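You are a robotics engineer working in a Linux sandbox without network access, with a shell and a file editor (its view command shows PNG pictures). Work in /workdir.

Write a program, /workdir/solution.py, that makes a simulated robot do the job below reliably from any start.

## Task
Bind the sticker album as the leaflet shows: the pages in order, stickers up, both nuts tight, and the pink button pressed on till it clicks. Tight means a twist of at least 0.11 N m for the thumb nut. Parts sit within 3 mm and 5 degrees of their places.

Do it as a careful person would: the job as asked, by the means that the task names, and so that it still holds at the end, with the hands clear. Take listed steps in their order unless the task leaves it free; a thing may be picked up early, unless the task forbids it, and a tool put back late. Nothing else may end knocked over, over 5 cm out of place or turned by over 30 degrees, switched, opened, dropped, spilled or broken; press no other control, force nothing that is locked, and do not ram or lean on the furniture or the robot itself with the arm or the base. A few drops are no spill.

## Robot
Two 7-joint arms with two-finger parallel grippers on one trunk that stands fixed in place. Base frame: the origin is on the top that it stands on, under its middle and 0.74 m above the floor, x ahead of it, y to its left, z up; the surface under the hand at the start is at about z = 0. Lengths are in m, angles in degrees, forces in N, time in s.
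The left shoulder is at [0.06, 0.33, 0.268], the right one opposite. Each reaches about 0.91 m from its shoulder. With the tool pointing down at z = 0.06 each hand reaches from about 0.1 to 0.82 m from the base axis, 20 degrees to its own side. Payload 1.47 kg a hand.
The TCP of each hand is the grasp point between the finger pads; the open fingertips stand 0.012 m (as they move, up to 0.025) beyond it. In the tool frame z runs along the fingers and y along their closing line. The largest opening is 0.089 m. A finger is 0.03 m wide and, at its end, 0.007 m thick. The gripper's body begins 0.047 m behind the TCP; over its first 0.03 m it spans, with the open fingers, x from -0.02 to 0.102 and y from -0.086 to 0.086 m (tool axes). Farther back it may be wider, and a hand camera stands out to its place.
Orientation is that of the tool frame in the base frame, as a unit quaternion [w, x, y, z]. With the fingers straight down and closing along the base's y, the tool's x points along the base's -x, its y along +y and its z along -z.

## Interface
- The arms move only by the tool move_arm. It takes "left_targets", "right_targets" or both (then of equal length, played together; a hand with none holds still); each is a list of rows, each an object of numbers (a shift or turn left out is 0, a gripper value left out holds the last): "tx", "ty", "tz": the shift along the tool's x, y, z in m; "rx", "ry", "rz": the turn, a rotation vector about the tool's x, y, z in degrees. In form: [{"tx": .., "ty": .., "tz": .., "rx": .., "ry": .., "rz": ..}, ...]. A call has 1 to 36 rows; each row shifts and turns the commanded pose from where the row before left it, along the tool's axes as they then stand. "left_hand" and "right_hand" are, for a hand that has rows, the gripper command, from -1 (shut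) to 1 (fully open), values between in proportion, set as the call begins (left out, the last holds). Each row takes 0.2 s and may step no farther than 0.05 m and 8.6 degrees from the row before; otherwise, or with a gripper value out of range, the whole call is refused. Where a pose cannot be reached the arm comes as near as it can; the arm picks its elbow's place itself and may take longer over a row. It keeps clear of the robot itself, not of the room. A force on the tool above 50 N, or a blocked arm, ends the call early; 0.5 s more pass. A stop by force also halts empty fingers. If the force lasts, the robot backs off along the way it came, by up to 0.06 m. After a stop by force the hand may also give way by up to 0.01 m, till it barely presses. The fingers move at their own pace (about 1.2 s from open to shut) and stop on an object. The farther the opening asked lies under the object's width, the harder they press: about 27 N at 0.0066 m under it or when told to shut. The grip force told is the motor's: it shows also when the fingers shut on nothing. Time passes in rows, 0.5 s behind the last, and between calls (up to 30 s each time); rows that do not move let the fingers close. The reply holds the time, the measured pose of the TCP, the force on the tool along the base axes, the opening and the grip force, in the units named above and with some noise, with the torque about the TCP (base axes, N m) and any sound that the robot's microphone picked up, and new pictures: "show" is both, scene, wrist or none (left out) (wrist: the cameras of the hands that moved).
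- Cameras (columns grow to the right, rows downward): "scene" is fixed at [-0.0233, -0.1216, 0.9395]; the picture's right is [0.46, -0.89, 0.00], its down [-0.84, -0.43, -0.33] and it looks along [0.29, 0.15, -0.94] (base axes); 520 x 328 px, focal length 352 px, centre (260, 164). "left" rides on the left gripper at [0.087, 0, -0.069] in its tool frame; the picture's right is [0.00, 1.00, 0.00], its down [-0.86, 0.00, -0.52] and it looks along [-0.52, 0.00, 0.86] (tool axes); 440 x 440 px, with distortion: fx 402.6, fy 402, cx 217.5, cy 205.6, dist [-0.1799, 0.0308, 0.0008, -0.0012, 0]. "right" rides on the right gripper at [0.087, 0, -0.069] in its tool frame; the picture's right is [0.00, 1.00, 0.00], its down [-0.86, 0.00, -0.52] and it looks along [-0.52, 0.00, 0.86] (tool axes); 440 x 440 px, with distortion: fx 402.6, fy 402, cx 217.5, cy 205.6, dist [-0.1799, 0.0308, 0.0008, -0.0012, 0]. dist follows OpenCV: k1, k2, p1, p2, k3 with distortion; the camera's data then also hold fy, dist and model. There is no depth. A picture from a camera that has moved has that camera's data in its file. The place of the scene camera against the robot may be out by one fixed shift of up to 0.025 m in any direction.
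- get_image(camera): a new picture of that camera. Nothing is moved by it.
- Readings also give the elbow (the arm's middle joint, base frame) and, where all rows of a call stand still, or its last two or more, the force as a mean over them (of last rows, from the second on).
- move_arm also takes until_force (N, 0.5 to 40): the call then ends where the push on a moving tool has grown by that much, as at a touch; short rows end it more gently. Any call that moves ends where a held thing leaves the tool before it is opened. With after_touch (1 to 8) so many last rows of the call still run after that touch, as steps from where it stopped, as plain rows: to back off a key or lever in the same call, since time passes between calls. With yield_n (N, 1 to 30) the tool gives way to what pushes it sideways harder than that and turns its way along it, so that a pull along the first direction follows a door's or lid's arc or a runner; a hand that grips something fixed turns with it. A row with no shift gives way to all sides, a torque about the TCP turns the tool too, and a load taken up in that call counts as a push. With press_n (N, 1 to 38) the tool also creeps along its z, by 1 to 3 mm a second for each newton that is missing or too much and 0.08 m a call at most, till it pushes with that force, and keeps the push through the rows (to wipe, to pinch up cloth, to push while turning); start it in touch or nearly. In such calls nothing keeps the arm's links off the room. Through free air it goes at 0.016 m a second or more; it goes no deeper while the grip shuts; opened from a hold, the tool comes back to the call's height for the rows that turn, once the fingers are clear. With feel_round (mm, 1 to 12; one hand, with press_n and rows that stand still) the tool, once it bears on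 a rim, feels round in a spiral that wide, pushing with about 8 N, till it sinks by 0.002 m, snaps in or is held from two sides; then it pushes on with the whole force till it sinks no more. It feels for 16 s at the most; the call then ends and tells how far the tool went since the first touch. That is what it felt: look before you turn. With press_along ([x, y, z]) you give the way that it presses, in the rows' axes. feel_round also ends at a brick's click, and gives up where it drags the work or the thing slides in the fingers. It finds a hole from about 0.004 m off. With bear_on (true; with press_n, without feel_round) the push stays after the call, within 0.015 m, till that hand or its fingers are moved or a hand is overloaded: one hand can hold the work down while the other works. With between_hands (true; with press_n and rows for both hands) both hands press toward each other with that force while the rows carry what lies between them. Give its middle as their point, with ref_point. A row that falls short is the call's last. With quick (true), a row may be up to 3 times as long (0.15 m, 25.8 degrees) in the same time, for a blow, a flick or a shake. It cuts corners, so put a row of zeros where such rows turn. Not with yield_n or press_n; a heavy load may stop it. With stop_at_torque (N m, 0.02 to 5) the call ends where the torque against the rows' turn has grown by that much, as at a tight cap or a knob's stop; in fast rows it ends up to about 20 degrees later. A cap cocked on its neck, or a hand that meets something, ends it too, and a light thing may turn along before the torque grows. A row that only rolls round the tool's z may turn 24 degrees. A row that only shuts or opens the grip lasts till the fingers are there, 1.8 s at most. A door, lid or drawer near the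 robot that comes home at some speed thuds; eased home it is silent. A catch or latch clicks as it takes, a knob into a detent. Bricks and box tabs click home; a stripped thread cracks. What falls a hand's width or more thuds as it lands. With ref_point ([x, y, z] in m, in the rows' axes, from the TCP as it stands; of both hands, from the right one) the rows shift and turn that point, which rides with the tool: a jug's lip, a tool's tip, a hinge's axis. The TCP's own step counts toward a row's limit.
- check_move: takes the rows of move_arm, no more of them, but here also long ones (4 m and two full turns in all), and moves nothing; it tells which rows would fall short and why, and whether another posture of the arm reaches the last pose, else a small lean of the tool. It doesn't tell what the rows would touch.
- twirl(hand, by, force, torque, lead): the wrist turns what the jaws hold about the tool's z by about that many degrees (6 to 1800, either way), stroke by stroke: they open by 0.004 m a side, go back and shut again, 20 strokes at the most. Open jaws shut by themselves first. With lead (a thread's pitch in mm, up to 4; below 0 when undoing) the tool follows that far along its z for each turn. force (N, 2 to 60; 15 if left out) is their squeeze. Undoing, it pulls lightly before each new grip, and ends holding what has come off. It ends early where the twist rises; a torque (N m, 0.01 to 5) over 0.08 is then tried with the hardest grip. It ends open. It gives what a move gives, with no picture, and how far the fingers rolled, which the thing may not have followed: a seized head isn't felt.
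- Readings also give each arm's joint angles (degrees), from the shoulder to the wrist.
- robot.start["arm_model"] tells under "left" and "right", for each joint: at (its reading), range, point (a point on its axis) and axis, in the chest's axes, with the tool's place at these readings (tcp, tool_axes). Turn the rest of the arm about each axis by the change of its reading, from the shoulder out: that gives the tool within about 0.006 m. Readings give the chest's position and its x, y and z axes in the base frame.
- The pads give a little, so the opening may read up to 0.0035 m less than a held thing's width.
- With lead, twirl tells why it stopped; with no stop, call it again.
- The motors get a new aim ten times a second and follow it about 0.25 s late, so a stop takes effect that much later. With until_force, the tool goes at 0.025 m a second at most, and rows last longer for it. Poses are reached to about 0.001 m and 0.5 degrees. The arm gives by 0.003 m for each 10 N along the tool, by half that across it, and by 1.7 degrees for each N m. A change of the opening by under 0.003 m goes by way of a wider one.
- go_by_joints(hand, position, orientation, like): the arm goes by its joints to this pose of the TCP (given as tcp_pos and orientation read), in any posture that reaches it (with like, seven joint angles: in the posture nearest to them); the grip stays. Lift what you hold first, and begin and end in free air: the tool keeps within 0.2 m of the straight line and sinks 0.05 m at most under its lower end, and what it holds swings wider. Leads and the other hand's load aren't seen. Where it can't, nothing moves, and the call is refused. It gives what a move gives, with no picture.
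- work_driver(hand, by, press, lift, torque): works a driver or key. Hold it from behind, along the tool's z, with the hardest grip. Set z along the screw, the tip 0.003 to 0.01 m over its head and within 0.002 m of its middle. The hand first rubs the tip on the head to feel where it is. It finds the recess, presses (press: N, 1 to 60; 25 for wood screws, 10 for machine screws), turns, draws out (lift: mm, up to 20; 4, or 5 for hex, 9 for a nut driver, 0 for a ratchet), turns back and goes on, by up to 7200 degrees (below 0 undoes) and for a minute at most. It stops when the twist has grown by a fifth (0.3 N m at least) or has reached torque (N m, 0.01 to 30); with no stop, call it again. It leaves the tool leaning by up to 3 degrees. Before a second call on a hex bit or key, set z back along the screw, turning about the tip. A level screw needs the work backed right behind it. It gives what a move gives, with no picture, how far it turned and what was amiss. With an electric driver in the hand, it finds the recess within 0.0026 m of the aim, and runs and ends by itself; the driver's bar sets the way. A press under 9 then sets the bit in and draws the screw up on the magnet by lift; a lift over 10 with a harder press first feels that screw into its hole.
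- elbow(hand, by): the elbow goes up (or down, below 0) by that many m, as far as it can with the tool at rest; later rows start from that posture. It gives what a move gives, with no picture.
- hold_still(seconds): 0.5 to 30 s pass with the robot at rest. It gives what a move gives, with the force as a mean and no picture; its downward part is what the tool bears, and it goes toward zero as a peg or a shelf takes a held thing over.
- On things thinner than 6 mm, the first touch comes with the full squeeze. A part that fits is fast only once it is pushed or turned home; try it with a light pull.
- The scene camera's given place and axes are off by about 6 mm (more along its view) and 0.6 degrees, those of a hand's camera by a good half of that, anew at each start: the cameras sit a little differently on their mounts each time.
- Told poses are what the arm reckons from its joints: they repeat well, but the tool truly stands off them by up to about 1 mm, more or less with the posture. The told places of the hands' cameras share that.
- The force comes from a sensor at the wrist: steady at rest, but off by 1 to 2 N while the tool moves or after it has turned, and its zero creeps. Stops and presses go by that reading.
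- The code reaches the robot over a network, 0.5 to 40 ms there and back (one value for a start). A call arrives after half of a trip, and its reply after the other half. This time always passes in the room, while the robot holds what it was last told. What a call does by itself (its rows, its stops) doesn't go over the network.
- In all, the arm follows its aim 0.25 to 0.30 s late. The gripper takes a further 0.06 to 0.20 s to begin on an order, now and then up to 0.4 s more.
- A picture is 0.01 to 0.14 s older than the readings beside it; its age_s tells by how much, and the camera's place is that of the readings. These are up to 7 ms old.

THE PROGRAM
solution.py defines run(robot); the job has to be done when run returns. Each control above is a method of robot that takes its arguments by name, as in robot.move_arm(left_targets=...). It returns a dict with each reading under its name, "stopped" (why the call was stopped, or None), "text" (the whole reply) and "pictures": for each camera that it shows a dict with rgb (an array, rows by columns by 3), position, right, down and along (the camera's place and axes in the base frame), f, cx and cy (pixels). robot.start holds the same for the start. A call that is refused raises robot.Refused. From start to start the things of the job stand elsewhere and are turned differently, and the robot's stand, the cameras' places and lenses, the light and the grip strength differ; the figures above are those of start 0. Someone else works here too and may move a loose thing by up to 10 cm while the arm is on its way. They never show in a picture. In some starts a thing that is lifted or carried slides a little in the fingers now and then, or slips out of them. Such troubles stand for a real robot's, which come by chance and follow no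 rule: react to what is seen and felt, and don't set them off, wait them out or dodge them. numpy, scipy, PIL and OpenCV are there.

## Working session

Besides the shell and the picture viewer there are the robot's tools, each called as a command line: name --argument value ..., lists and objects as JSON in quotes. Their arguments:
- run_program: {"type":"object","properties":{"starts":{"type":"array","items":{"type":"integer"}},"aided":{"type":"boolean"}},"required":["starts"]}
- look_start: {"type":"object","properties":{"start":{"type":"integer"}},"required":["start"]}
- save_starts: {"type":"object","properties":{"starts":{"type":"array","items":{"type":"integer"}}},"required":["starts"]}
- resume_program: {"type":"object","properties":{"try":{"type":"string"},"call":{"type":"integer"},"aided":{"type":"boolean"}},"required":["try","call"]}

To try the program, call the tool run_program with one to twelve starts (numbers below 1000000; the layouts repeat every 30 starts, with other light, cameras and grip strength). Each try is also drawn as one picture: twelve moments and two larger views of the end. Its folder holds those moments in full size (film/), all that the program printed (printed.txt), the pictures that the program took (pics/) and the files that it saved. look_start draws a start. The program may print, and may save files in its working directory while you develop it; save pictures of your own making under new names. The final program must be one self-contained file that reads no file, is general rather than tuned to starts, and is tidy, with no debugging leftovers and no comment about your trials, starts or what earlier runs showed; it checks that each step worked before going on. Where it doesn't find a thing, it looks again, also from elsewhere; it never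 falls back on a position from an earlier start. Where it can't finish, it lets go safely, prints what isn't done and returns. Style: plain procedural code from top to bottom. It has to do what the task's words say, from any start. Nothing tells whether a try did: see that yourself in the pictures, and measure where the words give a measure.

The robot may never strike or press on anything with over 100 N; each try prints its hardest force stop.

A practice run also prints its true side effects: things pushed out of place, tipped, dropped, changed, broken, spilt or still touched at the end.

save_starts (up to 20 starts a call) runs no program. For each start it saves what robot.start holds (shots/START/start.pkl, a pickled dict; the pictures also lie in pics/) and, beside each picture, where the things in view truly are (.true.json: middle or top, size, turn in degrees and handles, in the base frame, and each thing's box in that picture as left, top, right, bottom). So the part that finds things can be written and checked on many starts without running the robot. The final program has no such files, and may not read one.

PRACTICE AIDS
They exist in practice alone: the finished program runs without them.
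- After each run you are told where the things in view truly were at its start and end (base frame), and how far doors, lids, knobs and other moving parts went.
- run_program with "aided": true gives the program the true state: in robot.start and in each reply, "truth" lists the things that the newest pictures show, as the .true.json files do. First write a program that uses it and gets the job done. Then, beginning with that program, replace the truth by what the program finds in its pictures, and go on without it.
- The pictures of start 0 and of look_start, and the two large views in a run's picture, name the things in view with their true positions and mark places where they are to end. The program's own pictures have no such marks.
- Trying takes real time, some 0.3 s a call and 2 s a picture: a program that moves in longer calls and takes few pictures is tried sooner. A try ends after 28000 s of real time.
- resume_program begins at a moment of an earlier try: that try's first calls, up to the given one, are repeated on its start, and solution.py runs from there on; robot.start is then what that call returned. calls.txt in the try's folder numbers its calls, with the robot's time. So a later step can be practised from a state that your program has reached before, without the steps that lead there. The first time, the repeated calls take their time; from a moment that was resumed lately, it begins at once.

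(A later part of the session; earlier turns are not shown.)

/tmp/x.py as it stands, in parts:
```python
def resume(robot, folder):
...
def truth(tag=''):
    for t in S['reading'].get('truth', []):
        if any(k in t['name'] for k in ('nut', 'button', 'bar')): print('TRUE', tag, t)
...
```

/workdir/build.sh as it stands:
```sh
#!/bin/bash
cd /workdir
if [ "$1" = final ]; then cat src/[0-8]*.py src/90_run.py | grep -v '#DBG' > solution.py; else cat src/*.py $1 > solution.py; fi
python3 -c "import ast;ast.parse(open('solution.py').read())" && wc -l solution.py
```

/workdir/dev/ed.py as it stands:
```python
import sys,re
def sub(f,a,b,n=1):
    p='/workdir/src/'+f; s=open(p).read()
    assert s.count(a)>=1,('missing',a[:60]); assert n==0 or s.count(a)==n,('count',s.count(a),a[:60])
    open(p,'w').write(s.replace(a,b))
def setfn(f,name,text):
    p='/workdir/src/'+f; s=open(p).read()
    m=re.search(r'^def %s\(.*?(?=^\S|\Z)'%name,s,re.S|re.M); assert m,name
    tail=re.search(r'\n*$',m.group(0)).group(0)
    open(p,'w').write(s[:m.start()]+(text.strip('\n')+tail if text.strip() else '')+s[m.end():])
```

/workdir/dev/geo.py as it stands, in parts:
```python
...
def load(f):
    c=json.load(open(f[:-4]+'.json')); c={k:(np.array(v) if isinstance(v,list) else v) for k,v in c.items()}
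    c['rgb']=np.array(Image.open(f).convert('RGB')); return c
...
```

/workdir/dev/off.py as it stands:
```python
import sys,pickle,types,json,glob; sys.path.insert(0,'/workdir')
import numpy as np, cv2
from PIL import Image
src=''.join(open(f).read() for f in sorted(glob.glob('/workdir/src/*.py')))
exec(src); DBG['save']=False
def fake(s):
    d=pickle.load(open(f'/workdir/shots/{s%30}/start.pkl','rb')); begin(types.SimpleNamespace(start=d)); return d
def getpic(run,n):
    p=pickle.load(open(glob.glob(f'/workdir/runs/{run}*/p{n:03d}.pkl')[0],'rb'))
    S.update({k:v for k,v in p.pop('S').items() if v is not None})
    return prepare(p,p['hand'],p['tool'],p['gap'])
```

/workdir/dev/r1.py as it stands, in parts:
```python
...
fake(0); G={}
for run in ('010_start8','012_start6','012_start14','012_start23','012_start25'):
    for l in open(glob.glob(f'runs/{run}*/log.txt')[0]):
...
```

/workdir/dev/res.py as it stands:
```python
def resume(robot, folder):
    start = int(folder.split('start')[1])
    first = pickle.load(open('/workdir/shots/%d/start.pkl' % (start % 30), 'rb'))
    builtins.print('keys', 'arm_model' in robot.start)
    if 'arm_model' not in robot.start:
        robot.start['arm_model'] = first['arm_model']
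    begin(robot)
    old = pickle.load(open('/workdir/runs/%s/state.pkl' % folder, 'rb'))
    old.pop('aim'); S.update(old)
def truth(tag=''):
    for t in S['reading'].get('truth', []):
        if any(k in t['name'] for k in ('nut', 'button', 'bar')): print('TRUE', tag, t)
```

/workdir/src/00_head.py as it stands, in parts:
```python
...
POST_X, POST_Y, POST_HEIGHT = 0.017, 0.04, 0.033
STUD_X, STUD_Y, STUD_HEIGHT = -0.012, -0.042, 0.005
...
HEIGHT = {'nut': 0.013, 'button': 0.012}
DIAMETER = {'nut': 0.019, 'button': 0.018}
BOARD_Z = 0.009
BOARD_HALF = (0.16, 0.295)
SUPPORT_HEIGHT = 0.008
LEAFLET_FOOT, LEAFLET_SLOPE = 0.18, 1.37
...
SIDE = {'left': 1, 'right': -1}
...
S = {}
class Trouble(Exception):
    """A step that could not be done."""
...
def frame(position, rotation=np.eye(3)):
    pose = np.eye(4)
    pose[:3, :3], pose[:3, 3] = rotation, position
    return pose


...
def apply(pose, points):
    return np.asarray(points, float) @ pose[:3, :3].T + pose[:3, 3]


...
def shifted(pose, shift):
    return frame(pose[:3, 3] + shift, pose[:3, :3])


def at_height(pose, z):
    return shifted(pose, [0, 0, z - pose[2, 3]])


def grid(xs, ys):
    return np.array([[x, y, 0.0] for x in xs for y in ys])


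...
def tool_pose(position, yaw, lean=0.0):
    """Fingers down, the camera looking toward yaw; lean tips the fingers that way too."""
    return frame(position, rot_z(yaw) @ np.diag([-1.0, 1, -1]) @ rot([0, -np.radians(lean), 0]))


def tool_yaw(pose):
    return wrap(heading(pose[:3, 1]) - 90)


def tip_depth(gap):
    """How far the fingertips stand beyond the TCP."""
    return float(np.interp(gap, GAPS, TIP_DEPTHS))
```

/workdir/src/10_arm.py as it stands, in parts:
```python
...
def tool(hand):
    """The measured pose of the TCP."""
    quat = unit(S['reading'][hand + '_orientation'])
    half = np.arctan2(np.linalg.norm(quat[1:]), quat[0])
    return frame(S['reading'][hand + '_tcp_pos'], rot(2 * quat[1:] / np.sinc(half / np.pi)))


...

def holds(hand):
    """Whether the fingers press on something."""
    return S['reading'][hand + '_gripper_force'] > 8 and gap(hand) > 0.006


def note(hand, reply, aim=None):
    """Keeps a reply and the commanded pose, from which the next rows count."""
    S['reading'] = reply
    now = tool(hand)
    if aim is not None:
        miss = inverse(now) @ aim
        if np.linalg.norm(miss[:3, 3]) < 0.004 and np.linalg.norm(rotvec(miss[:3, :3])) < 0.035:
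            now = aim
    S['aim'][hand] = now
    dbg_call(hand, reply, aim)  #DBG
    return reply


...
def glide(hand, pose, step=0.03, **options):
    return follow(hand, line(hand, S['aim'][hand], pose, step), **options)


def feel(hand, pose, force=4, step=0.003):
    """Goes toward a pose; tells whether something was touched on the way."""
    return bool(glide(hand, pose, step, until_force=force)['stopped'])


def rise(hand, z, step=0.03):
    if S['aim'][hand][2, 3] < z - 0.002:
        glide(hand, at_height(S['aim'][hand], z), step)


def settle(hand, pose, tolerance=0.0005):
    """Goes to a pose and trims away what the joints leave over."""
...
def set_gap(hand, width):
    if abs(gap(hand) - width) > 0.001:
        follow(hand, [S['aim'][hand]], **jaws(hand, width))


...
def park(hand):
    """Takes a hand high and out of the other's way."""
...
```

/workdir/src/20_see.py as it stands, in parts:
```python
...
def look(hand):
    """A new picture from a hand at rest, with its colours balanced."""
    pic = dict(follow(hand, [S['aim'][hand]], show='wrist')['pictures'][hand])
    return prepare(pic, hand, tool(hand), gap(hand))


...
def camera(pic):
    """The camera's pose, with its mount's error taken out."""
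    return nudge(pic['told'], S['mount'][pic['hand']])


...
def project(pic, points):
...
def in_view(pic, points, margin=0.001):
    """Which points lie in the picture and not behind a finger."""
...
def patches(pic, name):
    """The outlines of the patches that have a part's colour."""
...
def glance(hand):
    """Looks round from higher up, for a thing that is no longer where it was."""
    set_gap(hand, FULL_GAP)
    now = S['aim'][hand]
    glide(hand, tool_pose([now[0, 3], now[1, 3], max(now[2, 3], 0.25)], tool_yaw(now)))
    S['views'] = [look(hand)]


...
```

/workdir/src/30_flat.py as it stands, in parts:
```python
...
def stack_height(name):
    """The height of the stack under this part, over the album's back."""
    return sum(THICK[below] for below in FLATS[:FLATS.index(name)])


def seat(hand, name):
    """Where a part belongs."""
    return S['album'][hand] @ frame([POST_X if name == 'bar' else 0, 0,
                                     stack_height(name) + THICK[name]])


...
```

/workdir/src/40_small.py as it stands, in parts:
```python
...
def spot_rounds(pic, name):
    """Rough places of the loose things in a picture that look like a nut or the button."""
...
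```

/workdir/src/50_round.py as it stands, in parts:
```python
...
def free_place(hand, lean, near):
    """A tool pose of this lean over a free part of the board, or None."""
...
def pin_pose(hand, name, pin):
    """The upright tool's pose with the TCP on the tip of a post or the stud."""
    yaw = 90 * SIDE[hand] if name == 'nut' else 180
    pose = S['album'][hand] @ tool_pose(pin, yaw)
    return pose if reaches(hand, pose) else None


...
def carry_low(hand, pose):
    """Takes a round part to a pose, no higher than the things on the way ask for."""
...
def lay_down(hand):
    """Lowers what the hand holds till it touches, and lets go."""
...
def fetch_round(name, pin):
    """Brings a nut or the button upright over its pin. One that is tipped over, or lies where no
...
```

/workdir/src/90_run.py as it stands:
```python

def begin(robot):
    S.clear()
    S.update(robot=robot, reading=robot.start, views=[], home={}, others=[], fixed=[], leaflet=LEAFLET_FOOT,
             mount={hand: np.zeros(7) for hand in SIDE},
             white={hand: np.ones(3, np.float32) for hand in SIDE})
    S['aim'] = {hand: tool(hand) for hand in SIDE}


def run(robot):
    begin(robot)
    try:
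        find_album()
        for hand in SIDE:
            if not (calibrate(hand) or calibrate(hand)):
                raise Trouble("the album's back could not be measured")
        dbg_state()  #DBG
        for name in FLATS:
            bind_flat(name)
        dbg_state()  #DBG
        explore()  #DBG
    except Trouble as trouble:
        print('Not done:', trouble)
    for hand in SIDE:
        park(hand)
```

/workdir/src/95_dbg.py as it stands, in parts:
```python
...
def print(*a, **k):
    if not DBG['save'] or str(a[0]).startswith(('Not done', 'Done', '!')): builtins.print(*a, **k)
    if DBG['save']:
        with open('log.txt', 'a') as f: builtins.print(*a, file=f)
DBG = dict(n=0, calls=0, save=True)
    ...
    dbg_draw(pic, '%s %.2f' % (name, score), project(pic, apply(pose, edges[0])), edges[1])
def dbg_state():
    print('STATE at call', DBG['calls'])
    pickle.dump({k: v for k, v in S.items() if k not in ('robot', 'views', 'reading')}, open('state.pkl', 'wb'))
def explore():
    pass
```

```bash
cd /workdir; cut -c1-330 runs/016_start14/log.txt | grep -v "travel\|'spine bar\|press button\|0.412, 0.009\|settle<\|PIC\|look<" | sed 's/the force on the tool changed.*//'
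```

```text
OFFSET (0, 0)
  .3 426s l feel<run [389.9 69.0 67.0] y90 s0 e [ 0.1 -0.5 -0. ] F [0.1, -0.1, 0.3] g18.9/24 el0.29 J4,7=138,-47 stopped in row 12 (left hand): 
SUNK 4.7
  .4 444s l run<<module> [388.3 68.8 64.9] y86 s0 e None F [0.5, 0.0, 5.3] g18.4/23 el0.29 J4,7=139,-51 the left tool went since the first touch: [-0.0017, -0.0002, -0.0023]
KEYS {'stopped': None, 'clock': 443.5, 'the left tool went since the first touch': [-0.0017, -0.0002, -0.0023]}
SUNK 6.8
  .5 445s l feel<run [387.9 68.9 65.1] y86 s0 e [-0.4  0.1 -0. ] F [2.2, -1.2, 0.0] g18.4/22 el0.29 J4,7=139,-51 stopped in row 3 (left hand): 
TRUE  {'name': 'thumb nut', 'centre': [0.388, 0.071, 0.049], 'size': [0.019, 0.019, 0.013], 'yaw': -54.0, 'tilt': 0, 'foot_top_z': [0.042, 0.055]}
  .7 447s l run<<module> [386.7 70.7 76.8] y86 s0 e [-1.6  1.9 -0.9] F [0.9, 0.4, -1.5] g18.9/23 el0.29 J4,7=139,-53 
OFFSET (0.001, 0)
  .12 453s l feel<run [391.1 68.7 70.3] y90 s1 e [ 0.3 -0.8 -0. ] F [0.3, -1.5, -0.4] g18.9/23 el0.29 J4,7=138,-48 stopped in row 8 (left hand): 
SUNK 1.4
  .13 467s l run<<module> [388.9 65.4 63.4] y95 s1 e None F [-1.2, 0.9, 0.1] g18.9/23 el0.29 J4,7=138,-40 the left tool went since the first touch: [-0.0013, -0.0027, -0.0045] ; stopped in row 5 (left hand): it sank and bears again, or is held from two sides; the commanded pose is now the measured one
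KEYS {'stopped': 'stopped in row 5 (left hand): it sank and bears again, or is held from two sides; the commanded pose is now the measured one', 'clock': 466.7, 'the left tool went since the first touch': [-0.0013, -0.0027, -0.0045], 'stopped in row 5 (left hand)': 'it sank and bears again, or is held from two sides; the command
SUNK 8.3
  .14 468s l feel<run [389.2 65.2 63.4] y95 s1 e [ 0.3 -0.2  0. ] F [-1.2, 2.3, 0.8] g18.9/23 el0.29 J4,7=138,-40 stopped in row 2 (left hand): 
TRUE  {'name': 'thumb nut', 'centre': [0.389, 0.068, 0.049], 'size': [0.019, 0.019, 0.013], 'yaw': -54.0, 'tilt': 3, 'foot_top_z': [0.042, 0.056]}
  .16 471s l run<<module> [389.6 64.0 77.6] y95 s1 e [ 0.7 -1.4 -0.1] F [0.0, 0.0, -1.7] g18.9/23 el0.29 J4,7=137,-41 
OFFSET (0, 0.002)
  .23 478s l feel<run [389.9 71.3 66.1] y90 s0 e [ 0.1 -0.2 -0. ] F [-0.3, 0.4, 0.3] g18.9/23 el0.29 J4,7=139,-47 stopped in row 13 (left hand): 
SUNK 5.6
  .24 494s l run<<module> [387.9 67.8 60.7] y88 s0 e None F [0.6, 0.1, 1.1] g18.4/22 el0.29 J4,7=139,-47 the left tool went since the first touch: [-0.0021, -0.0042, -0.0051] ; stopped in row 5 (left hand): it sank and bears again, or is held from two sides; the commanded pose is now the measured one
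KEYS {'stopped': 'stopped in row 5 (left hand): it sank and bears again, or is held from two sides; the commanded pose is now the measured one', 'clock': 494.5, 'the left tool went since the first touch': [-0.0021, -0.0042, -0.0051], 'stopped in row 5 (left hand)': 'it sank and bears again, or is held from two sides; the command
SUNK 11.0
  .25 495s l feel<run [387.7 67.8 60.7] y88 s0 e [-0.2  0.  -0. ] F [-0.4, 0.2, 0.8] g18.4/23 el0.29 J4,7=139,-47 stopped in row 2 (left hand): 
TRUE  {'name': 'thumb nut', 'centre': [0.388, 0.071, 0.048], 'size': [0.019, 0.019, 0.013], 'yaw': -54.0, 'tilt': 0, 'foot_top_z': [0.041, 0.055]}
  .27 499s l run<<module> [387.6 67.5 78.0] y88 s0 e [-0.3 -0.3  0.3] F [-0.1, -0.2, -0.5] g18.4/22 el0.29 J4,7=138,-49 
OFFSET (0.003, 0)
  .31 504s l feel<run [393.1 69.3 64.7] y90 s0 e [ 0.3 -0.2  0. ] F [0.2, -0.2, 0.4] g18.4/23 el0.29 J4,7=138,-47 stopped in row 13 (left hand): 
SUNK 7.0
  .32 522s l run<<module> [389.4 67.9 60.5] y90 s1 e None F [0.5, -0.6, 5.1] g18.1/22 el0.29 J4,7=138,-48 the left tool went since the first touch: [-0.0037, -0.0014, -0.0038]
KEYS {'stopped': None, 'clock': 521.6, 'the left tool went since the first touch': [-0.0037, -0.0014, -0.0038]}
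SUNK 11.2
  .33 523s l feel<run [389.3 68.4 60.6] y90 s1 e [-0.1  0.5  0. ] F [0.6, -1.0, 0.2] g18.1/22 el0.29 J4,7=139,-48 stopped in row 2 (left hand): 
TRUE  {'name': 'thumb nut', 'centre': [0.388, 0.071, 0.048], 'size': [0.019, 0.019, 0.013], 'yaw': -46.0, 'tilt': 1, 'foot_top_z': [0.041, 0.055]}
  .35 526s l run<<module> [388.4 69.3 77.9] y90 s1 e [-1.   1.4  0.2] F [-0.2, 0.0, -0.4] g18.1/22 el0.29 J4,7=138,-50 
OFFSET (0, -0.004)
  .40 532s l feel<run [389.9 65.7 64.5] y90 s1 e [0.1 0.2 0.8] F [0.2, -0.1, 0.0] g18.1/22 el0.29 J4,7=138,-47 
SUNK 7.2
  .41 542s l run<<module> [388.4 68.1 60.5] y90 s0 e None F [0.9, 0.7, 0.6] g18.1/22 el0.29 J4,7=139,-47 the left tool went since the first touch: [-0.0015, 0.0025, -0.0037] ; stopped in row 5 (left hand): it sank and bears again, or is held from two sides; the commanded pose is now the measured one
KEYS {'stopped': 'stopped in row 5 (left hand): it sank and bears again, or is held from two sides; the commanded pose is now the measured one', 'clock': 542.1, 'the left tool went since the first touch': [-0.0015, 0.0025, -0.0037], 'stopped in row 5 (left hand)': 'it sank and bears again, or is held from two sides; the commande
SUNK 11.2
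  .42 543s l feel<run [388.4 68.1 60.5] y90 s0 e [0. 0. 0.] F [0.3, 0.6, 0.4] g18.1/22 el0.29 J4,7=139,-47 stopped in row 3 (left hand): 
TRUE  {'name': 'thumb nut', 'centre': [0.388, 0.07, 0.048], 'size': [0.019, 0.019, 0.013], 'yaw': -46.0, 'tilt': 0, 'foot_top_z': [0.041, 0.055]}
  .44 546s l run<<module> [388.4 68.0 77.7] y90 s0 e [ 0.  -0.1  0. ] F [0.0, 0.0, -0.3] g18.1/22 el0.29 J4,7=138,-48 
OFFSET (0.005, 0.005)
  .48 552s l feel<run [394.8 74.6 64.1] y90 s0 e [-0.   0.1  0.4] F [0.0, -0.2, -0.1] g18.1/23 el0.29 J4,7=139,-48 
SUNK 7.6
  .49 569s l run<<module> [392.9 81.1 61.6] y89 s1 e None F [-2.6, 0.1, 6.2] g18.1/22 el0.29 J4,7=139,-51 the left tool went since the first touch: [-0.0021, 0.0066, -0.0014]
KEYS {'stopped': None, 'clock': 569.1, 'the left tool went since the first touch': [-0.0021, 0.0066, -0.0014]}
SUNK 10.1
  .50 570s l feel<run [392.7 81.3 61.6] y89 s1 e [-0.2  0.2  0. ] F [-0.4, 0.1, 1.3] g18.1/22 el0.29 J4,7=139,-50 stopped in row 3 (left hand): 
TRUE  {'name': 'thumb nut', 'centre': [0.393, 0.083, 0.049], 'size': [0.019, 0.019, 0.013], 'yaw': -47.0, 'tilt': 1, 'foot_top_z': [0.042, 0.056]}
  .52 573s l run<<module> [393.4 81.8 77.8] y89 s1 e [0.5 0.7 0.1] F [0.2, -0.3, -0.5] g18.1/22 el0.29 J4,7=139,-52 
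```

```bash
cd /workdir; grep -h "SEAT \(cover\|bar\)" runs/012*/log.txt; grep -h "^CAL" runs/012_start14/log.txt; cat > dev/x2.py <<'EOF'
def keys(r): print('KEYS', {k: v for k, v in r.items() if not k.startswith(('left', 'right', 'chest', 'pictures', 'text', 'truth'))})
def run(robot):
    resume(robot, '012_start14')
    hand = 'left'
    pin = [POST_X, -POST_Y, POST_HEIGHT]
    over = pin_pose(hand, 'nut', pin) @ frame([0, 0, -0.0252])
    def ref():
        p = pin_pose(hand, 'nut', [POST_X, 0, 0.024]) @ frame([0, 0, -0.0252])
        glide(hand, at_height(p, over[2, 3] + 0.006))
        feel(hand, shifted(p, [0, 0, -0.004]), 3, 0.002)
        print('REF %.1f' % ((p[2, 3] - tool(hand)[2, 3]) * 1000))
        glide(hand, at_height(p, over[2, 3] + 0.006))
    ref()
    for off in ((0, 0), (0.001, 0), (-0.001, 0), (0, 0.001), (0, -0.001), (0.002, 0), (-0.002, 0), (0, 0.002), (0, -0.002), (0.003, 0), (0, 0.003), (-0.003, 0), (0, -0.003), (0, 0)):
        p = shifted(over, [*off, 0])
        settle(hand, shifted(p, [0, 0, 0.004]))
        feel(hand, shifted(p, [0, 0, -0.008]), 3, 0.001)
        print('OFFSET', off, 'at', (tool(hand)[:2, 3] - over[:2, 3]) * 1000, 'SUNK %.1f' % ((over[2, 3] - tool(hand)[2, 3]) * 1000), S['reading']['left_wrist_force'])
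        glide(hand, at_height(S['aim'][hand], over[2, 3] + 0.006), 0.002)
    ref()
    settle(hand, shifted(over, [0, 0, 0.004]))
    feel(hand, shifted(over, [0, 0, -0.008]), 3, 0.001)
    set_gap(hand, 0.028)
    look(hand); truth()
    for i in range(2):
        settle(hand, at_height(over, 0.0367 + 0.0035 + 0.0253))
        r = note(hand, robot.twirl(hand=hand, by=360, force=15, torque=0.16, lead=0.8)); keys(r)
        look(hand); truth()
    r = note(hand, robot.twirl(hand=hand, by=-1440, force=15, lead=-0.8)); keys(r)
    look(hand); truth()
    rise(hand, 0.09)
    look(hand); truth()
EOF
cat dev/res.py dev/x2.py > /tmp/x.py; ./build.sh /tmp/x.py
```

```text
SEAT cover [-0.1 0.5 -0.8 | -0.1 -0.1 0.0] 0.90 True
SEAT bar [1.1 0.9 -0.5 | -0.5 0.3 -0.2] 0.99 True
SEAT cover [-0.2 -0.7 -1.0 | 0.0 0.1 -0.1] 1.00 True
SEAT bar [-0.3 0.4 -0.4 | -0.5 0.1 0.2] 0.97 True
SEAT cover [-0.5 0.5 -1.3 | -0.0 0.1 0.2] 1.00 True
SEAT bar [0.1 0.5 0.5 | -1.1 0.3 0.1] 0.96 True
SEAT cover [-0.1 0.2 -1.0 | -0.0 0.0 -0.0] 1.00 True
SEAT bar [0.7 0.4 0.3 | -1.1 0.5 -0.1] 0.90 True
SEAT cover [0.4 -0.5 -0.6 | 0.2 -0.1 -0.3] 0.92 True
SEAT bar [0.3 0.1 -0.9 | -0.4 0.1 -0.2] 0.99 True
CAL left [ 0.11 -2.01  3.77] [0.2  0.06 0.12] 0.0022686833765731902 [372.7 109.5 13.5 | -0.0 0.0 0.1] err 0.17
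CAL right [0.08 2.87 3.55] [-0.07 -0.12 -0.11] 0.0024074594972387535 [372.6 109.5 12.1 | -0.0 0.0 0.1] err 0.15
1408 solution.py
```

resume_program --try "013_start14" --call 307 --aided true

```text
start 14: the program ran to its end; ended at 639 s after 95 calls; force stops 0; side effects: album nut0 is still touched; picture: runs/017_start14/film.png
truly, at the start (base frame, m): sticker page middle [0.372, -0.114, 0.018], turned -90.0 degrees; sticker page middle [0.471, 0.336, 0.018], turned -90.0 degrees; sticker page middle [0.272, -0.114, 0.018], turned -90.0 degrees; sticker page middle [0.271, 0.336, 0.018], turned -90.0 degrees; sticker page middle [0.472, -0.114, 0.018], turned -90.0 degrees; sticker page middle [0.371, 0.336, 0.018], turned -90.0 degrees; album cover middle [0.482, 0.111, 0.021], turned -90.0 degrees; spine bar middle [0.257, 0.111, 0.02], turned -90.0 degrees; thumb nut middle [0.499, 0.012, 0.016], turned 33.0 degrees; thumb nut middle [0.211, 0.412, 0.009], turned -2.0 degrees; press button middle [0.421, 0.208, 0.015], turned 100.0 degrees; album back middle [0.372, 0.111, 0.027], turned -90.0 degrees; cream project board middle [0.372, 0.111, 0.009], turned -90.0 degrees; sticker album leaflet middle [0.669, 0.1, 0.133], turned -88.0 degrees; ball of twine middle [0.712, -0.399, 0.035], turned 90.0 degrees
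truly, at the end (base frame, m): sticker page middle [0.368, 0.112, 0.014], turned -89.0 degrees; sticker page middle [0.368, 0.111, 0.017], turned -89.0 degrees; sticker page middle [0.368, 0.111, 0.019], turned -89.0 degrees; sticker page middle [0.368, 0.111, 0.021], turned -89.0 degrees; sticker page middle [0.369, 0.111, 0.024], turned -90.0 degrees; sticker page middle [0.369, 0.111, 0.026], turned -89.0 degrees; album cover middle [0.372, 0.111, 0.031], turned -89.0 degrees; spine bar middle [0.389, 0.112, 0.034], turned -90.0 degrees; thumb nut middle [0.39, 0.072, 0.069], turned -15.0 degrees; thumb nut middle [0.211, 0.412, 0.009], turned -3.0 degrees; press button middle [0.421, 0.208, 0.015], turned 100.0 degrees; album back middle [0.372, 0.111, 0.027], turned -89.0 degrees; cream project board middle [0.372, 0.111, 0.009], turned -90.0 degrees; sticker album leaflet middle [0.669, 0.1, 0.133], turned -88.0 degrees; ball of twine middle [0.712, -0.399, 0.035], turned 90.0 degrees
keys True
```

```bash
cd /workdir; cut -c1-330 runs/017_start14/log.txt | grep "^OFF\|^REF\|^KEYS\|TRUE.*thumb\|rolled" | grep -v "0.412, 0.009"; tail -12 runs/017_start14/log.txt | grep "^  \." | cut -c1-200
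```

```text
REF 0.5
OFFSET (0, 0) at [ 0.18 -0.14] SUNK 4.6 [0.4, 0.2, 0.4]
OFFSET (0.001, 0) at [ 1.48 -0.94] SUNK 1.1 [-0.1, 0.1, 0.4]
OFFSET (-0.001, 0) at [-1.12 -0.84] SUNK 1.0 [-0.1, 0.1, 0.6]
OFFSET (0, 0.001) at [-0.42  0.46] SUNK 4.5 [0.1, -0.1, 0.4]
OFFSET (0, -0.001) at [-0.42 -1.14] SUNK 1.0 [0.1, 0.3, -1.2]
OFFSET (0.002, 0) at [ 1.98 -0.24] SUNK 1.2 [0.0, -0.3, 0.1]
OFFSET (-0.002, 0) at [-2.22 -0.24] SUNK 1.0 [-0.1, 0.1, -1.4]
OFFSET (0, 0.002) at [0.58 1.86] SUNK 1.1 [-0.1, -0.3, 0.5]
OFFSET (0, -0.002) at [ 0.68 -2.34] SUNK 0.8 [-0.2, -0.1, 0.2]
OFFSET (0.003, 0) at [ 3.08 -0.64] SUNK 1.0 [0.0, 0.0, 0.3]
OFFSET (0, 0.003) at [-0.32  2.96] SUNK 1.9 [-0.4, 0.1, -0.5]
OFFSET (-0.003, 0) at [-3.42 -0.84] SUNK 1.0 [0.2, 0.2, 0.5]
OFFSET (0, -0.003) at [-0.82 -3.04] SUNK 1.1 [0.2, -0.1, 0.4]
OFFSET (0, 0) at [-0.42  0.16] SUNK 1.1 [0.2, -0.1, 0.3]
REF -8.1
TRUE  {'name': 'thumb nut', 'centre': [0.389, 0.071, 0.052], 'size': [0.019, 0.019, 0.013], 'yaw': -47.0, 'tilt': 0, 'foot_top_z': [0.045, 0.058]}
  .87 555s l run<<module> [389.9 70.7 64.4] y90 s0 e None F [0.2, -0.2, 0.0] g28.4/0 el0.29 J4,7=139,-47 fingers rolled: 360.0 ; strokes: 4
KEYS {'stopped': None, 'clock': 554.9, 'fingers rolled': 360.0, 'strokes': 4}
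TRUE  {'name': 'thumb nut', 'centre': [0.39, 0.072, 0.047], 'size': [0.019, 0.019, 0.013], 'yaw': -46.0, 'tilt': 0, 'foot_top_z': [0.041, 0.054]}
  .90 585s l run<<module> [389.3 69.7 65.0] y90 s0 e None F [-0.1, 0.0, -0.1] g28.4/0 el0.29 J4,7=139,-48 fingers rolled: 360.0 ; strokes: 4
KEYS {'stopped': None, 'clock': 584.9, 'fingers rolled': 360.0, 'strokes': 4}
TRUE  {'name': 'thumb nut', 'centre': [0.389, 0.072, 0.046], 'size': [0.019, 0.019, 0.013], 'yaw': -46.0, 'tilt': 0, 'foot_top_z': [0.04, 0.053]}
  .92 637s l run<<module> [389.8 71.3 73.1] y-60 s1 e None F [0.0, 0.0, -0.2] g18.4/28 el0.28 J4,7=139,160 fingers rolled: -750.0 ; strokes: 5 ; stopped: it has come off its thread and is still held
KEYS {'stopped': 'it has come off its thread and is still held', 'clock': 636.8, 'fingers rolled': -750.0, 'strokes': 5}
TRUE  {'name': 'thumb nut', 'centre': [0.39, 0.072, 0.053], 'size': [0.019, 0.019, 0.013], 'yaw': -15.0, 'tilt': 0, 'foot_top_z': [0.047, 0.06]}
TRUE  {'name': 'thumb nut', 'centre': [0.39, 0.072, 0.069], 'size': [0.019, 0.019, 0.013], 'yaw': -15.0, 'tilt': 0, 'foot_top_z': [0.063, 0.076]}
  .94 638s l rise<run [389.4 70.8 89.8] y-60 s1 e [-0.4 -0.5 -0.2] F [0.2, -0.1, -0.5] g18.4/28 el0.29 J4,7=139,159 
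  .95 639s l look<run [389.4 70.8 89.5] y-60 s1 e [-0.4 -0.5 -0.5] F [0.2, -0.2, -0.2] g18.4/28 el0.29 J4,7=139,159 
```

```bash
cd /workdir; grep -B7 -A8 "^REF -8" runs/017_start14/log.txt | cut -c1-170;  grep -B4 -A3 "^REF 0" runs/017_start14/log.txt | cut -c1-170; grep -h "feel<" runs/012*/log.txt | grep stopped | awk '{print $4}' | sort | uniq -c;  grep -h "feel<" runs/012*/log.txt | awk '{print $4}' | sort | uniq -c
```

```text
  .70 508s l run<<module> [389.6 66.2 77.6] y90 s0 e [-0.2 -0.3 -0.1] F [0.0, -0.1, -1.5] g18.4/22 el0.29 J4,7=138,-48 
  .71 509s l settle<run [389.5 69.5 75.4] y90 s0 e [-0.3 -0.  -0.3] F [-0.1, -0.1, -1.5] g18.4/23 el0.29 J4,7=138,-49 
  .72 511s l feel<run [389.4 69.7 70.6] y90 s0 e [-0.4  0.2 -0. ] F [0.2, -0.1, 0.3] g18.4/22 el0.29 J4,7=138,-48 stopped in row 8 (left hand): the force on the tool chan
OFFSET (0, 0) at [-0.42  0.16] SUNK 1.1 [0.2, -0.1, 0.3]
  .73 512s l run<<module> [389.0 69.3 77.8] y90 s0 e [-0.8 -0.2  0.1] F [-0.2, 0.3, -1.5] g18.4/23 el0.29 J4,7=138,-49 
  .74 513s l ref<run [389.6 109.5 77.8] y90 s0 e [-0.1 -0.   0.1] F [0.0, 0.2, -1.3] g18.4/23 el0.30 J4,7=143,-56 
  .75 515s l feel<ref [390.0 109.1 70.8] y90 s0 e [ 0.3 -0.4 -0. ] F [-0.2, 0.2, 0.5] g18.4/23 el0.30 J4,7=143,-55 stopped in row 7 (left hand): the force on the tool cha
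REF -8.1
  .76 516s l ref<run [389.0 109.5 77.0] y90 s0 e [-0.7 -0.  -0.7] F [0.1, 0.0, -1.7] g18.4/22 el0.30 J4,7=143,-56 
  .77 518s l settle<run [389.5 69.7 75.9] y90 s0 e [-0.3  0.2  0.2] F [0.3, 0.3, -1.6] g18.4/23 el0.29 J4,7=138,-49 
  .78 520s l feel<run [389.1 69.4 70.7] y90 s0 e [-0.7 -0.1 -0. ] F [0.1, -0.2, -0.1] g18.4/22 el0.29 J4,7=138,-48 stopped in row 7 (left hand): the force on the tool cha
  .79 520s l set_gap<run [389.1 69.4 70.7] y90 s0 e [-0.7 -0.1 -0. ] F [-0.1, -0.2, -0.2] g27.5/0 el0.29 J4,7=138,-48 
  .80 521s l look<run [389.1 69.4 70.7] y90 s0 e [-0.7 -0.1 -0. ] F [0.0, -0.1, -0.1] g27.5/0 el0.29 J4,7=138,-48 
  PIC 1
TRUE  {'name': 'spine bar', 'centre': [0.384, 0.111, 0.037], 'size': [0.12, 0.018, 0.006], 'yaw': -82.0, 'tilt': 0, 'foot_top_z': [0.034, 0.04]}
TRUE  {'name': 'thumb nut', 'centre': [0.389, 0.071, 0.052], 'size': [0.019, 0.019, 0.013], 'yaw': -47.0, 'tilt': 0, 'foot_top_z': [0.045, 0.058]}
  .1 422s l ref<run [389.8 108.7 78.6] y90 s0 e [ 0.1 -0.8  0.9] F [0.0, -0.1, -0.3] g18.9/23 el0.30 J4,7=143,-55 
  .2 425s l feel<ref [389.9 108.6 62.2] y90 s0 e [ 0.2 -0.9 -0. ] F [-0.2, 0.1, 0.8] g18.9/23 el0.30 J4,7=143,-53 stopped in row 10 (left hand): the force on the tool cha
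REF 0.5
  .3 426s l ref<run [389.8 108.3 77.3] y90 s0 e [ 0.1 -1.2 -0.4] F [0.0, 0.2, -0.4] g18.9/23 el0.30 J4,7=143,-55 
  .4 428s l settle<run [389.1 68.7 75.6] y90 s0 e [-0.7 -0.8 -0.1] F [0.0, -0.1, -0.4] g18.9/23 el0.29 J4,7=138,-48 
  .5 428s l settle<run [389.8 68.9 75.5] y90 s0 e [-0.  -0.6 -0.2] F [-0.2, -0.1, -0.2] g18.9/23 el0.29 J4,7=138,-48 
     10 feel<calibrate
      1 feel<take_flat
      1 feel<thread_flat
     20 feel<calibrate
     42 feel<take_flat
    120 feel<thread_flat
```

```bash
cd /workdir; cat > dev/x2.py <<'EOF'
def keys(r): print('KEYS', {k: v for k, v in r.items() if not k.startswith(('left', 'right', 'chest', 'pictures', 'text', 'truth'))})
def run(robot):
    resume(robot, '012_start14')
    hand = 'left'
    pin = [POST_X, -POST_Y, POST_HEIGHT]
    over = pin_pose(hand, 'nut', pin) @ frame([0, 0, -0.0252])
    for way in ((1, 0), (-1, 0), (0, 1), (0, -1)):
        for d in (0.004, 0.003, 0.0025, 0.002, 0.0015, 0.001, 0.0005, 0):
            off = np.multiply(way, d)
            p = shifted(over, [*off, 0])
            settle(hand, shifted(p, [0, 0, 0.003]))
            feel(hand, shifted(p, [0, 0, -0.008]), 3, 0.001)
            sunk = over[2, 3] - tool(hand)[2, 3]
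            f0 = S['reading']['left_wrist_force']; at = (tool(hand)[:2, 3] - over[:2, 3]) * 1000
            fs = []
            for i in range(3):
                glide(hand, shifted(S['aim'][hand], [0, 0, 0.001])); fs.append(S['reading']['left_wrist_force'][2])
            print('OFFSET', off * 1000, 'at', at, 'SUNK %.1f' % (sunk * 1000), f0, fs)
            if sunk > 0.003 or fs[-1] < -0.9:
                feel(hand, shifted(S['aim'][hand], [0, 0, -0.008]), 3, 0.001)
                look(hand); truth()
                keys(note(hand, robot.twirl(hand=hand, by=-720, force=15, lead=-0.8)))
                rise(hand, over[2, 3] + 0.008, 0.002)
                glide(hand, at_height(over, over[2, 3] + 0.008))
                p = pin_pose(hand, 'nut', [POST_X, 0, 0.024]) @ frame([0, 0, -0.0252])
                glide(hand, at_height(p, over[2, 3] + 0.008))
                feel(hand, shifted(p, [0, 0, -0.006]), 3, 0.002)
                print('REF %.1f' % ((p[2, 3] - tool(hand)[2, 3]) * 1000))
                over = at_height(over, tool(hand)[2, 3] + 0.009)
                glide(hand, at_height(p, over[2, 3] + 0.006))
                break
EOF
cat dev/res.py dev/x2.py > /tmp/x.py; ./build.sh /tmp/x.py
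```

```text
1407 solution.py
```

resume_program --try "013_start14" --call 307 --aided true

```text
start 14: the program ran to its end; ended at 664 s after 176 calls; force stops 0; side effects: album nut0 is still touched; picture: runs/018_start14/film.png
truly, at the start (base frame, m): sticker page middle [0.372, -0.114, 0.018], turned -90.0 degrees; sticker page middle [0.471, 0.336, 0.018], turned -90.0 degrees; sticker page middle [0.272, -0.114, 0.018], turned -90.0 degrees; sticker page middle [0.271, 0.336, 0.018], turned -90.0 degrees; sticker page middle [0.472, -0.114, 0.018], turned -90.0 degrees; sticker page middle [0.371, 0.336, 0.018], turned -90.0 degrees; album cover middle [0.482, 0.111, 0.021], turned -90.0 degrees; spine bar middle [0.257, 0.111, 0.02], turned -90.0 degrees; thumb nut middle [0.499, 0.012, 0.016], turned 33.0 degrees; thumb nut middle [0.211, 0.412, 0.009], turned -2.0 degrees; press button middle [0.421, 0.208, 0.015], turned 100.0 degrees; album back middle [0.372, 0.111, 0.027], turned -90.0 degrees; cream project board middle [0.372, 0.111, 0.009], turned -90.0 degrees; sticker album leaflet middle [0.669, 0.1, 0.133], turned -88.0 degrees; ball of twine middle [0.712, -0.399, 0.035], turned 90.0 degrees
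truly, at the end (base frame, m): sticker page middle [0.437, 0.07, 0.017], turned 149.0 degrees; sticker page middle [0.436, 0.071, 0.019], turned 150.0 degrees; sticker page middle [0.436, 0.071, 0.022], turned 150.0 degrees; sticker page middle [0.436, 0.071, 0.024], turned 150.0 degrees; sticker page middle [0.436, 0.07, 0.027], turned 149.0 degrees; sticker page middle [0.437, 0.07, 0.029], turned 150.0 degrees; album cover middle [0.435, 0.067, 0.034], turned 150.0 degrees; spine bar middle [0.427, 0.052, 0.036], turned 150.0 degrees; thumb nut middle [0.389, 0.113, 0.059], turned 136.0 degrees; thumb nut middle [0.211, 0.412, 0.009], turned -3.0 degrees; press button middle [0.421, 0.208, 0.015], turned 100.0 degrees; cream project board middle [0.372, 0.111, 0.009], turned -90.0 degrees; album back middle [0.435, 0.067, 0.03], turned 150.0 degrees; sticker album leaflet middle [0.669, 0.1, 0.133], turned -88.0 degrees; ball of twine middle [0.712, -0.399, 0.035], turned 90.0 degrees
keys True
```

```bash
cd /workdir; cut -c1-230 runs/018_start14/log.txt | grep "^OFF\|^REF\|^KEYS\|TRUE.*thumb" | grep -v "0.412, 0.009"
```

```text
OFFSET [4. 0.] at [ 4.48 -0.04] SUNK 0.7 [-0.3, 0.0, 0.4] [0.0, 0.0, -0.1]
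OFFSET [3. 0.] at [ 2.18 -0.44] SUNK 1.5 [-0.5, 0.2, 0.4] [-0.3, -0.2, -0.3]
OFFSET [2.5 0. ] at [1.88 0.16] SUNK 1.8 [-0.8, -0.1, 0.2] [0.1, -0.2, -0.4]
OFFSET [2. 0.] at [ 1.58 -0.14] SUNK 2.6 [-0.7, 0.1, 0.6] [0.0, -0.2, -0.2]
OFFSET [1.5 0. ] at [ 0.78 -0.04] SUNK 4.5 [-0.7, 0.0, -0.2] [-1.6, -2.6, -2.5]
TRUE  {'name': 'thumb nut', 'centre': [0.391, 0.071, 0.05], 'size': [0.019, 0.019, 0.013], 'yaw': -44.0, 'tilt': 1, 'foot_top_z': [0.043, 0.057]}
KEYS {'stopped': 'it has come off its thread and is still held', 'clock': 475.6, 'fingers rolled': -201.0, 'strokes': 3}
REF -10.1
OFFSET [-4.  0.] at [-4.02  0.66] SUNK 8.1 [-0.1, -0.1, -1.4] [-1.6, -1.5, -1.6]
TRUE  {'name': 'thumb nut', 'centre': [0.386, 0.07, 0.052], 'size': [0.019, 0.019, 0.013], 'yaw': 120.0, 'tilt': 0, 'foot_top_z': [0.045, 0.058]}
KEYS {'stopped': 'it has come off its thread and is still held', 'clock': 516.4, 'fingers rolled': -260.0, 'strokes': 4}
REF 1.4
OFFSET [0. 4.] at [-0.22  3.76] SUNK 2.3 [0.2, 0.4, 0.5] [-0.5, -0.6, -0.3]
OFFSET [0. 3.] at [-0.02  3.16] SUNK 2.7 [0.0, 0.2, 0.7] [-0.2, -0.3, -0.2]
OFFSET [0.  2.5] at [-0.12  2.36] SUNK 2.8 [0.2, 0.2, 0.9] [-0.1, -0.4, -0.3]
OFFSET [0. 2.] at [-0.32  2.46] SUNK 2.7 [0.4, 0.2, 1.0] [0.0, -0.2, -0.4]
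OFFSET [0.  1.5] at [-0.32  1.56] SUNK 2.4 [0.2, 0.2, 0.9] [-0.2, -0.2, -0.2]
OFFSET [0. 1.] at [0.18 1.26] SUNK 2.5 [0.0, 0.5, 0.9] [0.1, 0.1, -0.1]
OFFSET [0.  0.5] at [0.58 0.96] SUNK 2.5 [-0.1, 0.4, 1.0] [-0.4, -0.3, -0.4]
OFFSET [0 0] at [0.18 0.46] SUNK 2.6 [0.3, 0.0, 0.6] [-0.4, -0.4, -0.3]
OFFSET [ 0. -4.] at [ 0.38 -3.14] SUNK -0.5 [0.1, 0.5, -0.1] [-0.2, -0.2, -0.1]
OFFSET [ 0. -3.] at [-0.22 -2.34] SUNK 2.6 [0.2, 0.1, 0.8] [-0.3, -0.4, -0.4]
OFFSET [ 0.  -2.5] at [-0.22 -2.24] SUNK 2.6 [0.0, 0.2, 1.1] [-0.2, -0.2, -0.2]
OFFSET [ 0. -2.] at [-0.22 -2.04] SUNK 2.7 [0.0, 0.0, 1.2] [-0.4, -0.2, -0.4]
OFFSET [ 0.  -1.5] at [-0.12 -1.64] SUNK 2.7 [0.0, 0.1, 0.7] [-0.3, -0.4, -0.3]
OFFSET [ 0. -1.] at [-0.32 -1.04] SUNK 2.9 [0.0, 0.2, 1.2] [-0.2, -0.2, -0.5]
OFFSET [ 0.  -0.5] at [ 0.58 -0.54] SUNK 2.7 [0.2, -0.1, 0.6] [-0.2, -0.4, -0.3]
OFFSET [0 0] at [0.08 0.76] SUNK 4.0 [0.4, 0.2, 0.6] [-0.1, -0.2, -0.1]
TRUE  {'name': 'thumb nut', 'centre': [0.39, 0.073, 0.046], 'size': [0.019, 0.019, 0.013], 'yaw': 136.0, 'tilt': 2, 'foot_top_z': [0.039, 0.052]}
KEYS {'stopped': 'it has come off its thread and is still held', 'clock': 652.6, 'fingers rolled': -210.0, 'strokes': 2}
REF -1.4
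```

```bash
cd /workdir; cat > src/60_fasten.py <<'EOF'


# ---------------------------------------------------------------- fastening nuts and button

def set_on_pin(hand, name, pin, held):
    """Feels for a pin with the held part's bore, at the likeliest spot each time, till a light
    pull tells that it has taken. Gives the upright tool's pose over the pin, or None."""
    bore = apply(held, [0, 0, -HEIGHT[name] / 2])
    over = pin_pose(hand, name, pin) @ frame(-bore)
    spots = grid(*[np.linspace(-0.004, 0.004, 33)] * 2)
    odds = np.exp(-0.5 * (np.linalg.norm(spots, axis=1) / 0.0015) ** 2)
    free = force(hand)
    for _ in range(16):
        aim = shifted(over, spots[odds.argmax()])
        settle(hand, shifted(aim, [0, 0, 0.008]))
        if not (holds(hand) and feel(hand, shifted(aim, [0, 0, -0.012]), 6, 0.001) and holds(hand)):
            break
        touch, push = S['aim'][hand], force(hand) - free
        away = (spots + over[:3, 3] - tool(hand)[:3, 3]) * [1, 1, 0]
        glide(hand, shifted(touch, [0, 0, 0.0025]))
        print('TAP', name, spots[odds.argmax()] * 1000, 'sunk %.1f' % ((over[2, 3] - touch[2, 3]) * 1000), push, force(hand) - free)  #DBG
        if (force(hand) - free)[2] < -0.8:
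            feel(hand, touch, 3, 0.001)
            return tool(hand) @ frame(bore * [1, 1, 0])
        rise(hand, over[2, 3] + 0.008, 0.004)
        odds *= 1 - 0.95 * np.exp(-(np.linalg.norm(away, axis=1) / 0.0011) ** 4)
        odds *= 1.2 + np.tanh(away @ push / 0.001)
    return None


def put_on_pin(name, pin):
    """Fetches a nut or the button and leaves it on its pin. Gives the hand, still around it, and
    the tool's pose over the pin."""
    for _ in range(5):
        hand, held = fetch_round(name, pin)
        pose = set_on_pin(hand, name, pin, held)
        if pose is not None:
            set_gap(hand, DIAMETER[name] + 0.009)
            return hand, tool_pose(pose[:3, 3], tool_yaw(pose))
        put = free_place(hand, 0, S['middle'])
        if holds(hand) and put is not None:
            carry_low(hand, put)
        lay_down(hand)
        glance(hand)
    raise Trouble(f'a {name} would not take on its pin')


def is_home(hand, pose, top, push):
    """Presses on a part with shut fingertips and tells whether its top is at the right height."""
    pose = at_height(pose, top + tip_depth(0))
    rise(hand, pose[2, 3] + 0.012, 0.01)
    glide(hand, shifted(pose, [0, 0, 0.012]))
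    set_gap(hand, 0)
    touched = feel(hand, shifted(pose, [0, 0, -0.006]), push, 0.001)
    miss = tool(hand)[2, 3] - pose[2, 3]
    print('HOME', touched, '%.1f' % (miss * 1000), S['clicked'])  #DBG
    rise(hand, 0.1)
    return touched and -0.003 < miss < 0.0015


def screw_nut(y):
    """Puts a thumb nut on a post and turns it down till it is tight."""
    hand, pose = put_on_pin('nut', [POST_X, y, POST_HEIGHT])
    bar = seat(hand, 'bar')[2, 3]
    pose = at_height(pose, bar + 0.0035 + tip_depth(DIAMETER['nut']))
    tight = False
    for _ in range(8):
        settle(hand, pose)
        reply = note(hand, S['robot'].twirl(hand=hand, by=720, torque=NUT_TORQUE, lead=NUT_PITCH))
        tight = 'rose to the torque' in (reply['stopped'] or '')
        if tight:
            break
    if not (is_home(hand, pose, bar + HEIGHT['nut'], 3) and tight):
        raise Trouble('a nut is not tight on the bar')
    S['fixed'].append(np.r_[pose[:2, 3], bar + HEIGHT['nut'] / 2])


def press_button():
    """Presses the button on the cover's stud till it has clicked."""
    hand, pose = put_on_pin('button', [STUD_X, STUD_Y, stack_height('bar') + STUD_HEIGHT])
    top = seat(hand, 'cover')[2, 3] + HEIGHT['button']
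    if not any(is_home(hand, pose, top, push) and S['clicked'] for push in (6, 12, 20)):
        raise Trouble('the button has not clicked on')
EOF
python3 - <<'EOF'
import sys; sys.path.insert(0,'dev')
from ed import *
sub('00_head.py',"BOARD_Z = 0.009\n","NUT_PITCH, NUT_TORQUE = 0.8, 0.16  # mm and N m\nBOARD_Z = 0.009\n")
sub('10_arm.py','''def holds(hand):''','''def force(hand):
    return np.array(S['reading'][hand + '_wrist_force'])


def holds(hand):''')
sub('10_arm.py','''    """Keeps a reply and the commanded pose, from which the next rows count."""
    S['reading'] = reply
''','''    """Keeps a reply, the commanded pose, from which the next rows count, and whether the button
    was last heard to snap on or to pop off."""
    S['reading'], heard = reply, str(reply.get('heard'))
    if 'snap' in heard or 'pop' in heard:
        S['clicked'] = heard.rfind('snap') > heard.rfind('pop')
''')
sub('10_arm.py',"def feel(hand, pose, force=4, step=0.003):","def feel(hand, pose, push=4, step=0.003):")
sub('10_arm.py',"until_force=force)","until_force=push)")
sub('90_run.py',"leaflet=LEAFLET_FOOT,\n","leaflet=LEAFLET_FOOT, clicked=False,\n")
sub('90_run.py',"        explore()  #DBG\n","        for y in (-POST_Y, POST_Y):\n            screw_nut(y)\n            dbg_state('nut%+.0f' % (y * 1000))  #DBG\n        press_button()\n        print('Done: the album is bound.')\n")
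sub('95_dbg.py',"def dbg_state():\n    print('STATE at call', DBG['calls'])","def dbg_state(tag=''):\n    print('STATE', tag, 'at call', DBG['calls'])")
sub('95_dbg.py',"open('state.pkl', 'wb')","open('state%s.pkl' % tag, 'wb')")
sub('95_dbg.py',"def explore():\n    pass","")
EOF
grep -h "heard" runs/015_start14/log.txt | head -3 | cut -c1-200; grep -h KEYS runs/01[45]*/log.txt | grep -c heard
cat > dev/t4.py <<'EOF'
from off import *
import sys
for run,truth in (('012_start14',(0.211,0.412)),('012_start6',(0.148,0.227)),('012_start23',(0.228,0.39))):
    fake(int(run.split('start')[1]))
    log=open(f'/workdir/runs/{run}/log.txt').read().split('STATE')[-1]
    import re
    for n in map(int,re.findall(r'PIC (\d+)',log)):
        pic=getpic(run,n); p=np.array([[*truth,0.007]])
        if in_view(pic,p)[0]:
            uv=project(pic,p)[0]
            c=[(cv2.contourArea(c),round(2*cv2.minEnclosingCircle(c)[1],1)) for c in patches(pic,'nut') if np.linalg.norm(c.mean(0)-uv)<15]
            print(run,n,uv.round(0),'dist %.2f'%np.linalg.norm(camera(pic)[:3,3]-p[0]),c,[(q*1000).round(0) for q in spot_rounds(pic,'nut')])
EOF
cd dev; python3 t4.py
```

```text
  .9 702s l set_gap<pull [360.9 67.2 56.8] y-180 s0 e [ 0.1 -0.3 -0.2] F [0.2, 0.8, 0.5] g18.1/25 el0.29 J4,7=143,44 heard: snap
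0
012_start14 47 [330. 381.] dist 0.66 [(56.5, 10.7)] [array([500.,  12.,  16.])]
012_start14 53 [268. 251.] dist 0.39 [(193.0, 18.5)] [array([209., 414.,   7.])]
012_start14 56 [366. 120.] dist 0.40 [(206.0, 19.3)] [array([211., 413.,   7.])]
012_start6 42 [354. 317.] dist 0.55 [(122.5, 13.9)] [array([148., 228.,   7.]), array([407., -37.,  16.])]
012_start6 43 [23. 53.] dist 0.41 [(306.0, 20.9)] [array([407., -40.,  16.]), array([148., 227.,   7.])]
012_start6 44 [402.  41.] dist 0.40 [(332.0, 21.7)] [array([406., -37.,  16.]), array([149., 230.,   7.])]
012_start6 45 [ 56. 256.] dist 0.43 [(202.0, 19.1)] [array([149., 228.,   7.])]
012_start6 48 [388. 154.] dist 0.37 [(369.0, 23.0)] [array([147., 228.,   7.])]
012_start23 42 [314. 387.] dist 0.68 [(75.0, 10.8)] [array([229., 394.,   7.]), array([342., -64.,  16.])]
012_start23 46 [309.  11.] dist 0.38 [(349.5, 22.5)] [array([229., 391.,   7.])]
012_start23 48 [235. 258.] dist 0.41 [(257.5, 19.4)] [array([228., 391.,   7.])]
012_start23 51 [349. 150.] dist 0.42 [(263.0, 19.2)] [array([228., 391.,   7.])]
```

```bash
cd /workdir; python3 - <<'EOF'
import sys,pickle; sys.path.insert(0,'dev')
from ed import *
sub('95_dbg.py',"if k not in ('robot', 'views', 'reading')}, open(","if k not in ('robot', 'views', 'reading')} | dict(clock=S['reading']['clock']), open(")
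for run,call in (('012_start6',242),('012_start9',242),('012_start14',284),('012_start23',245),('012_start25',241),('010_start8',200)):
    t=float([l for l in open(f'runs/{run}/calls.txt') if l.split()[0]==str(call)][0].split()[1])
    s=pickle.load(open(f'runs/{run}/state.pkl','rb')); s['clock']=t; pickle.dump(s,open(f'runs/{run}/state.pkl','wb')); print(run,t,list(s))
EOF
cat > dev/res.py <<'EOF'
def resume(robot):
    import glob
    begin(robot)
    for f in sorted(glob.glob('/workdir/runs/*/state*.pkl'), reverse=True):
        old = pickle.load(open(f, 'rb'))
        if abs(old.get('clock', -9) - robot.start['clock']) < 0.11:
            old.pop('aim'); S.update(old); print('RESUME', f); return
    raise RuntimeError('no state')
def truth(tag=''):
    for t in S['reading'].get('truth', []):
        if any(k in t['name'] for k in ('nut', 'button', 'bar')): print('TRUE', tag, t)
EOF
cat > dev/x3.py <<'EOF'
def run(robot):
    resume(robot)
    try:
        for y in (-POST_Y, POST_Y)[len(S['fixed']):]:
            screw_nut(y)
            dbg_state('nut%+.0f' % (y * 1000))
        press_button()
        print('Done: the album is bound.')
    except Trouble as trouble:
        print('Not done:', trouble)
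    for hand in SIDE:
        park(hand)
EOF
cat > dev/lg.sh <<'EOF'
#!/bin/bash
# short log
grep -v "^  PIC\|^  FIT\|^HELD\|^SEAT.*True\|^touch\|^CAL" /workdir/runs/$1*/log.txt | awk '!/^  \./ || /heard|left the tool|out of reach|above 50|blocked|rolled|would|short/' | sed 's/stopped in row \([0-9]*\) ([a-z]* hand): the force on the tool changed.*/TOUCH/; s/np.float64//g' | cut -c1-${2:-210}
EOF
chmod +x dev/lg.sh; cat dev/res.py dev/x3.py > /tmp/x.py; ./build.sh /tmp/x.py
```

```text
012_start6 330.7 ['home', 'others', 'leaflet', 'mount', 'white', 'aim', 'middle', 'album', 'clock']
012_start9 334.5 ['home', 'others', 'leaflet', 'mount', 'white', 'aim', 'middle', 'album', 'clock']
012_start14 385.9 ['home', 'others', 'leaflet', 'mount', 'white', 'aim', 'middle', 'album', 'clock']
012_start23 324.1 ['home', 'others', 'leaflet', 'mount', 'white', 'aim', 'middle', 'album', 'clock']
012_start25 343.2 ['home', 'others', 'leaflet', 'mount', 'white', 'aim', 'middle', 'album', 'clock']
010_start8 270.3 ['mount', 'white', 'aim', 'album', 'middle', 'clock']
1467 solution.py
```

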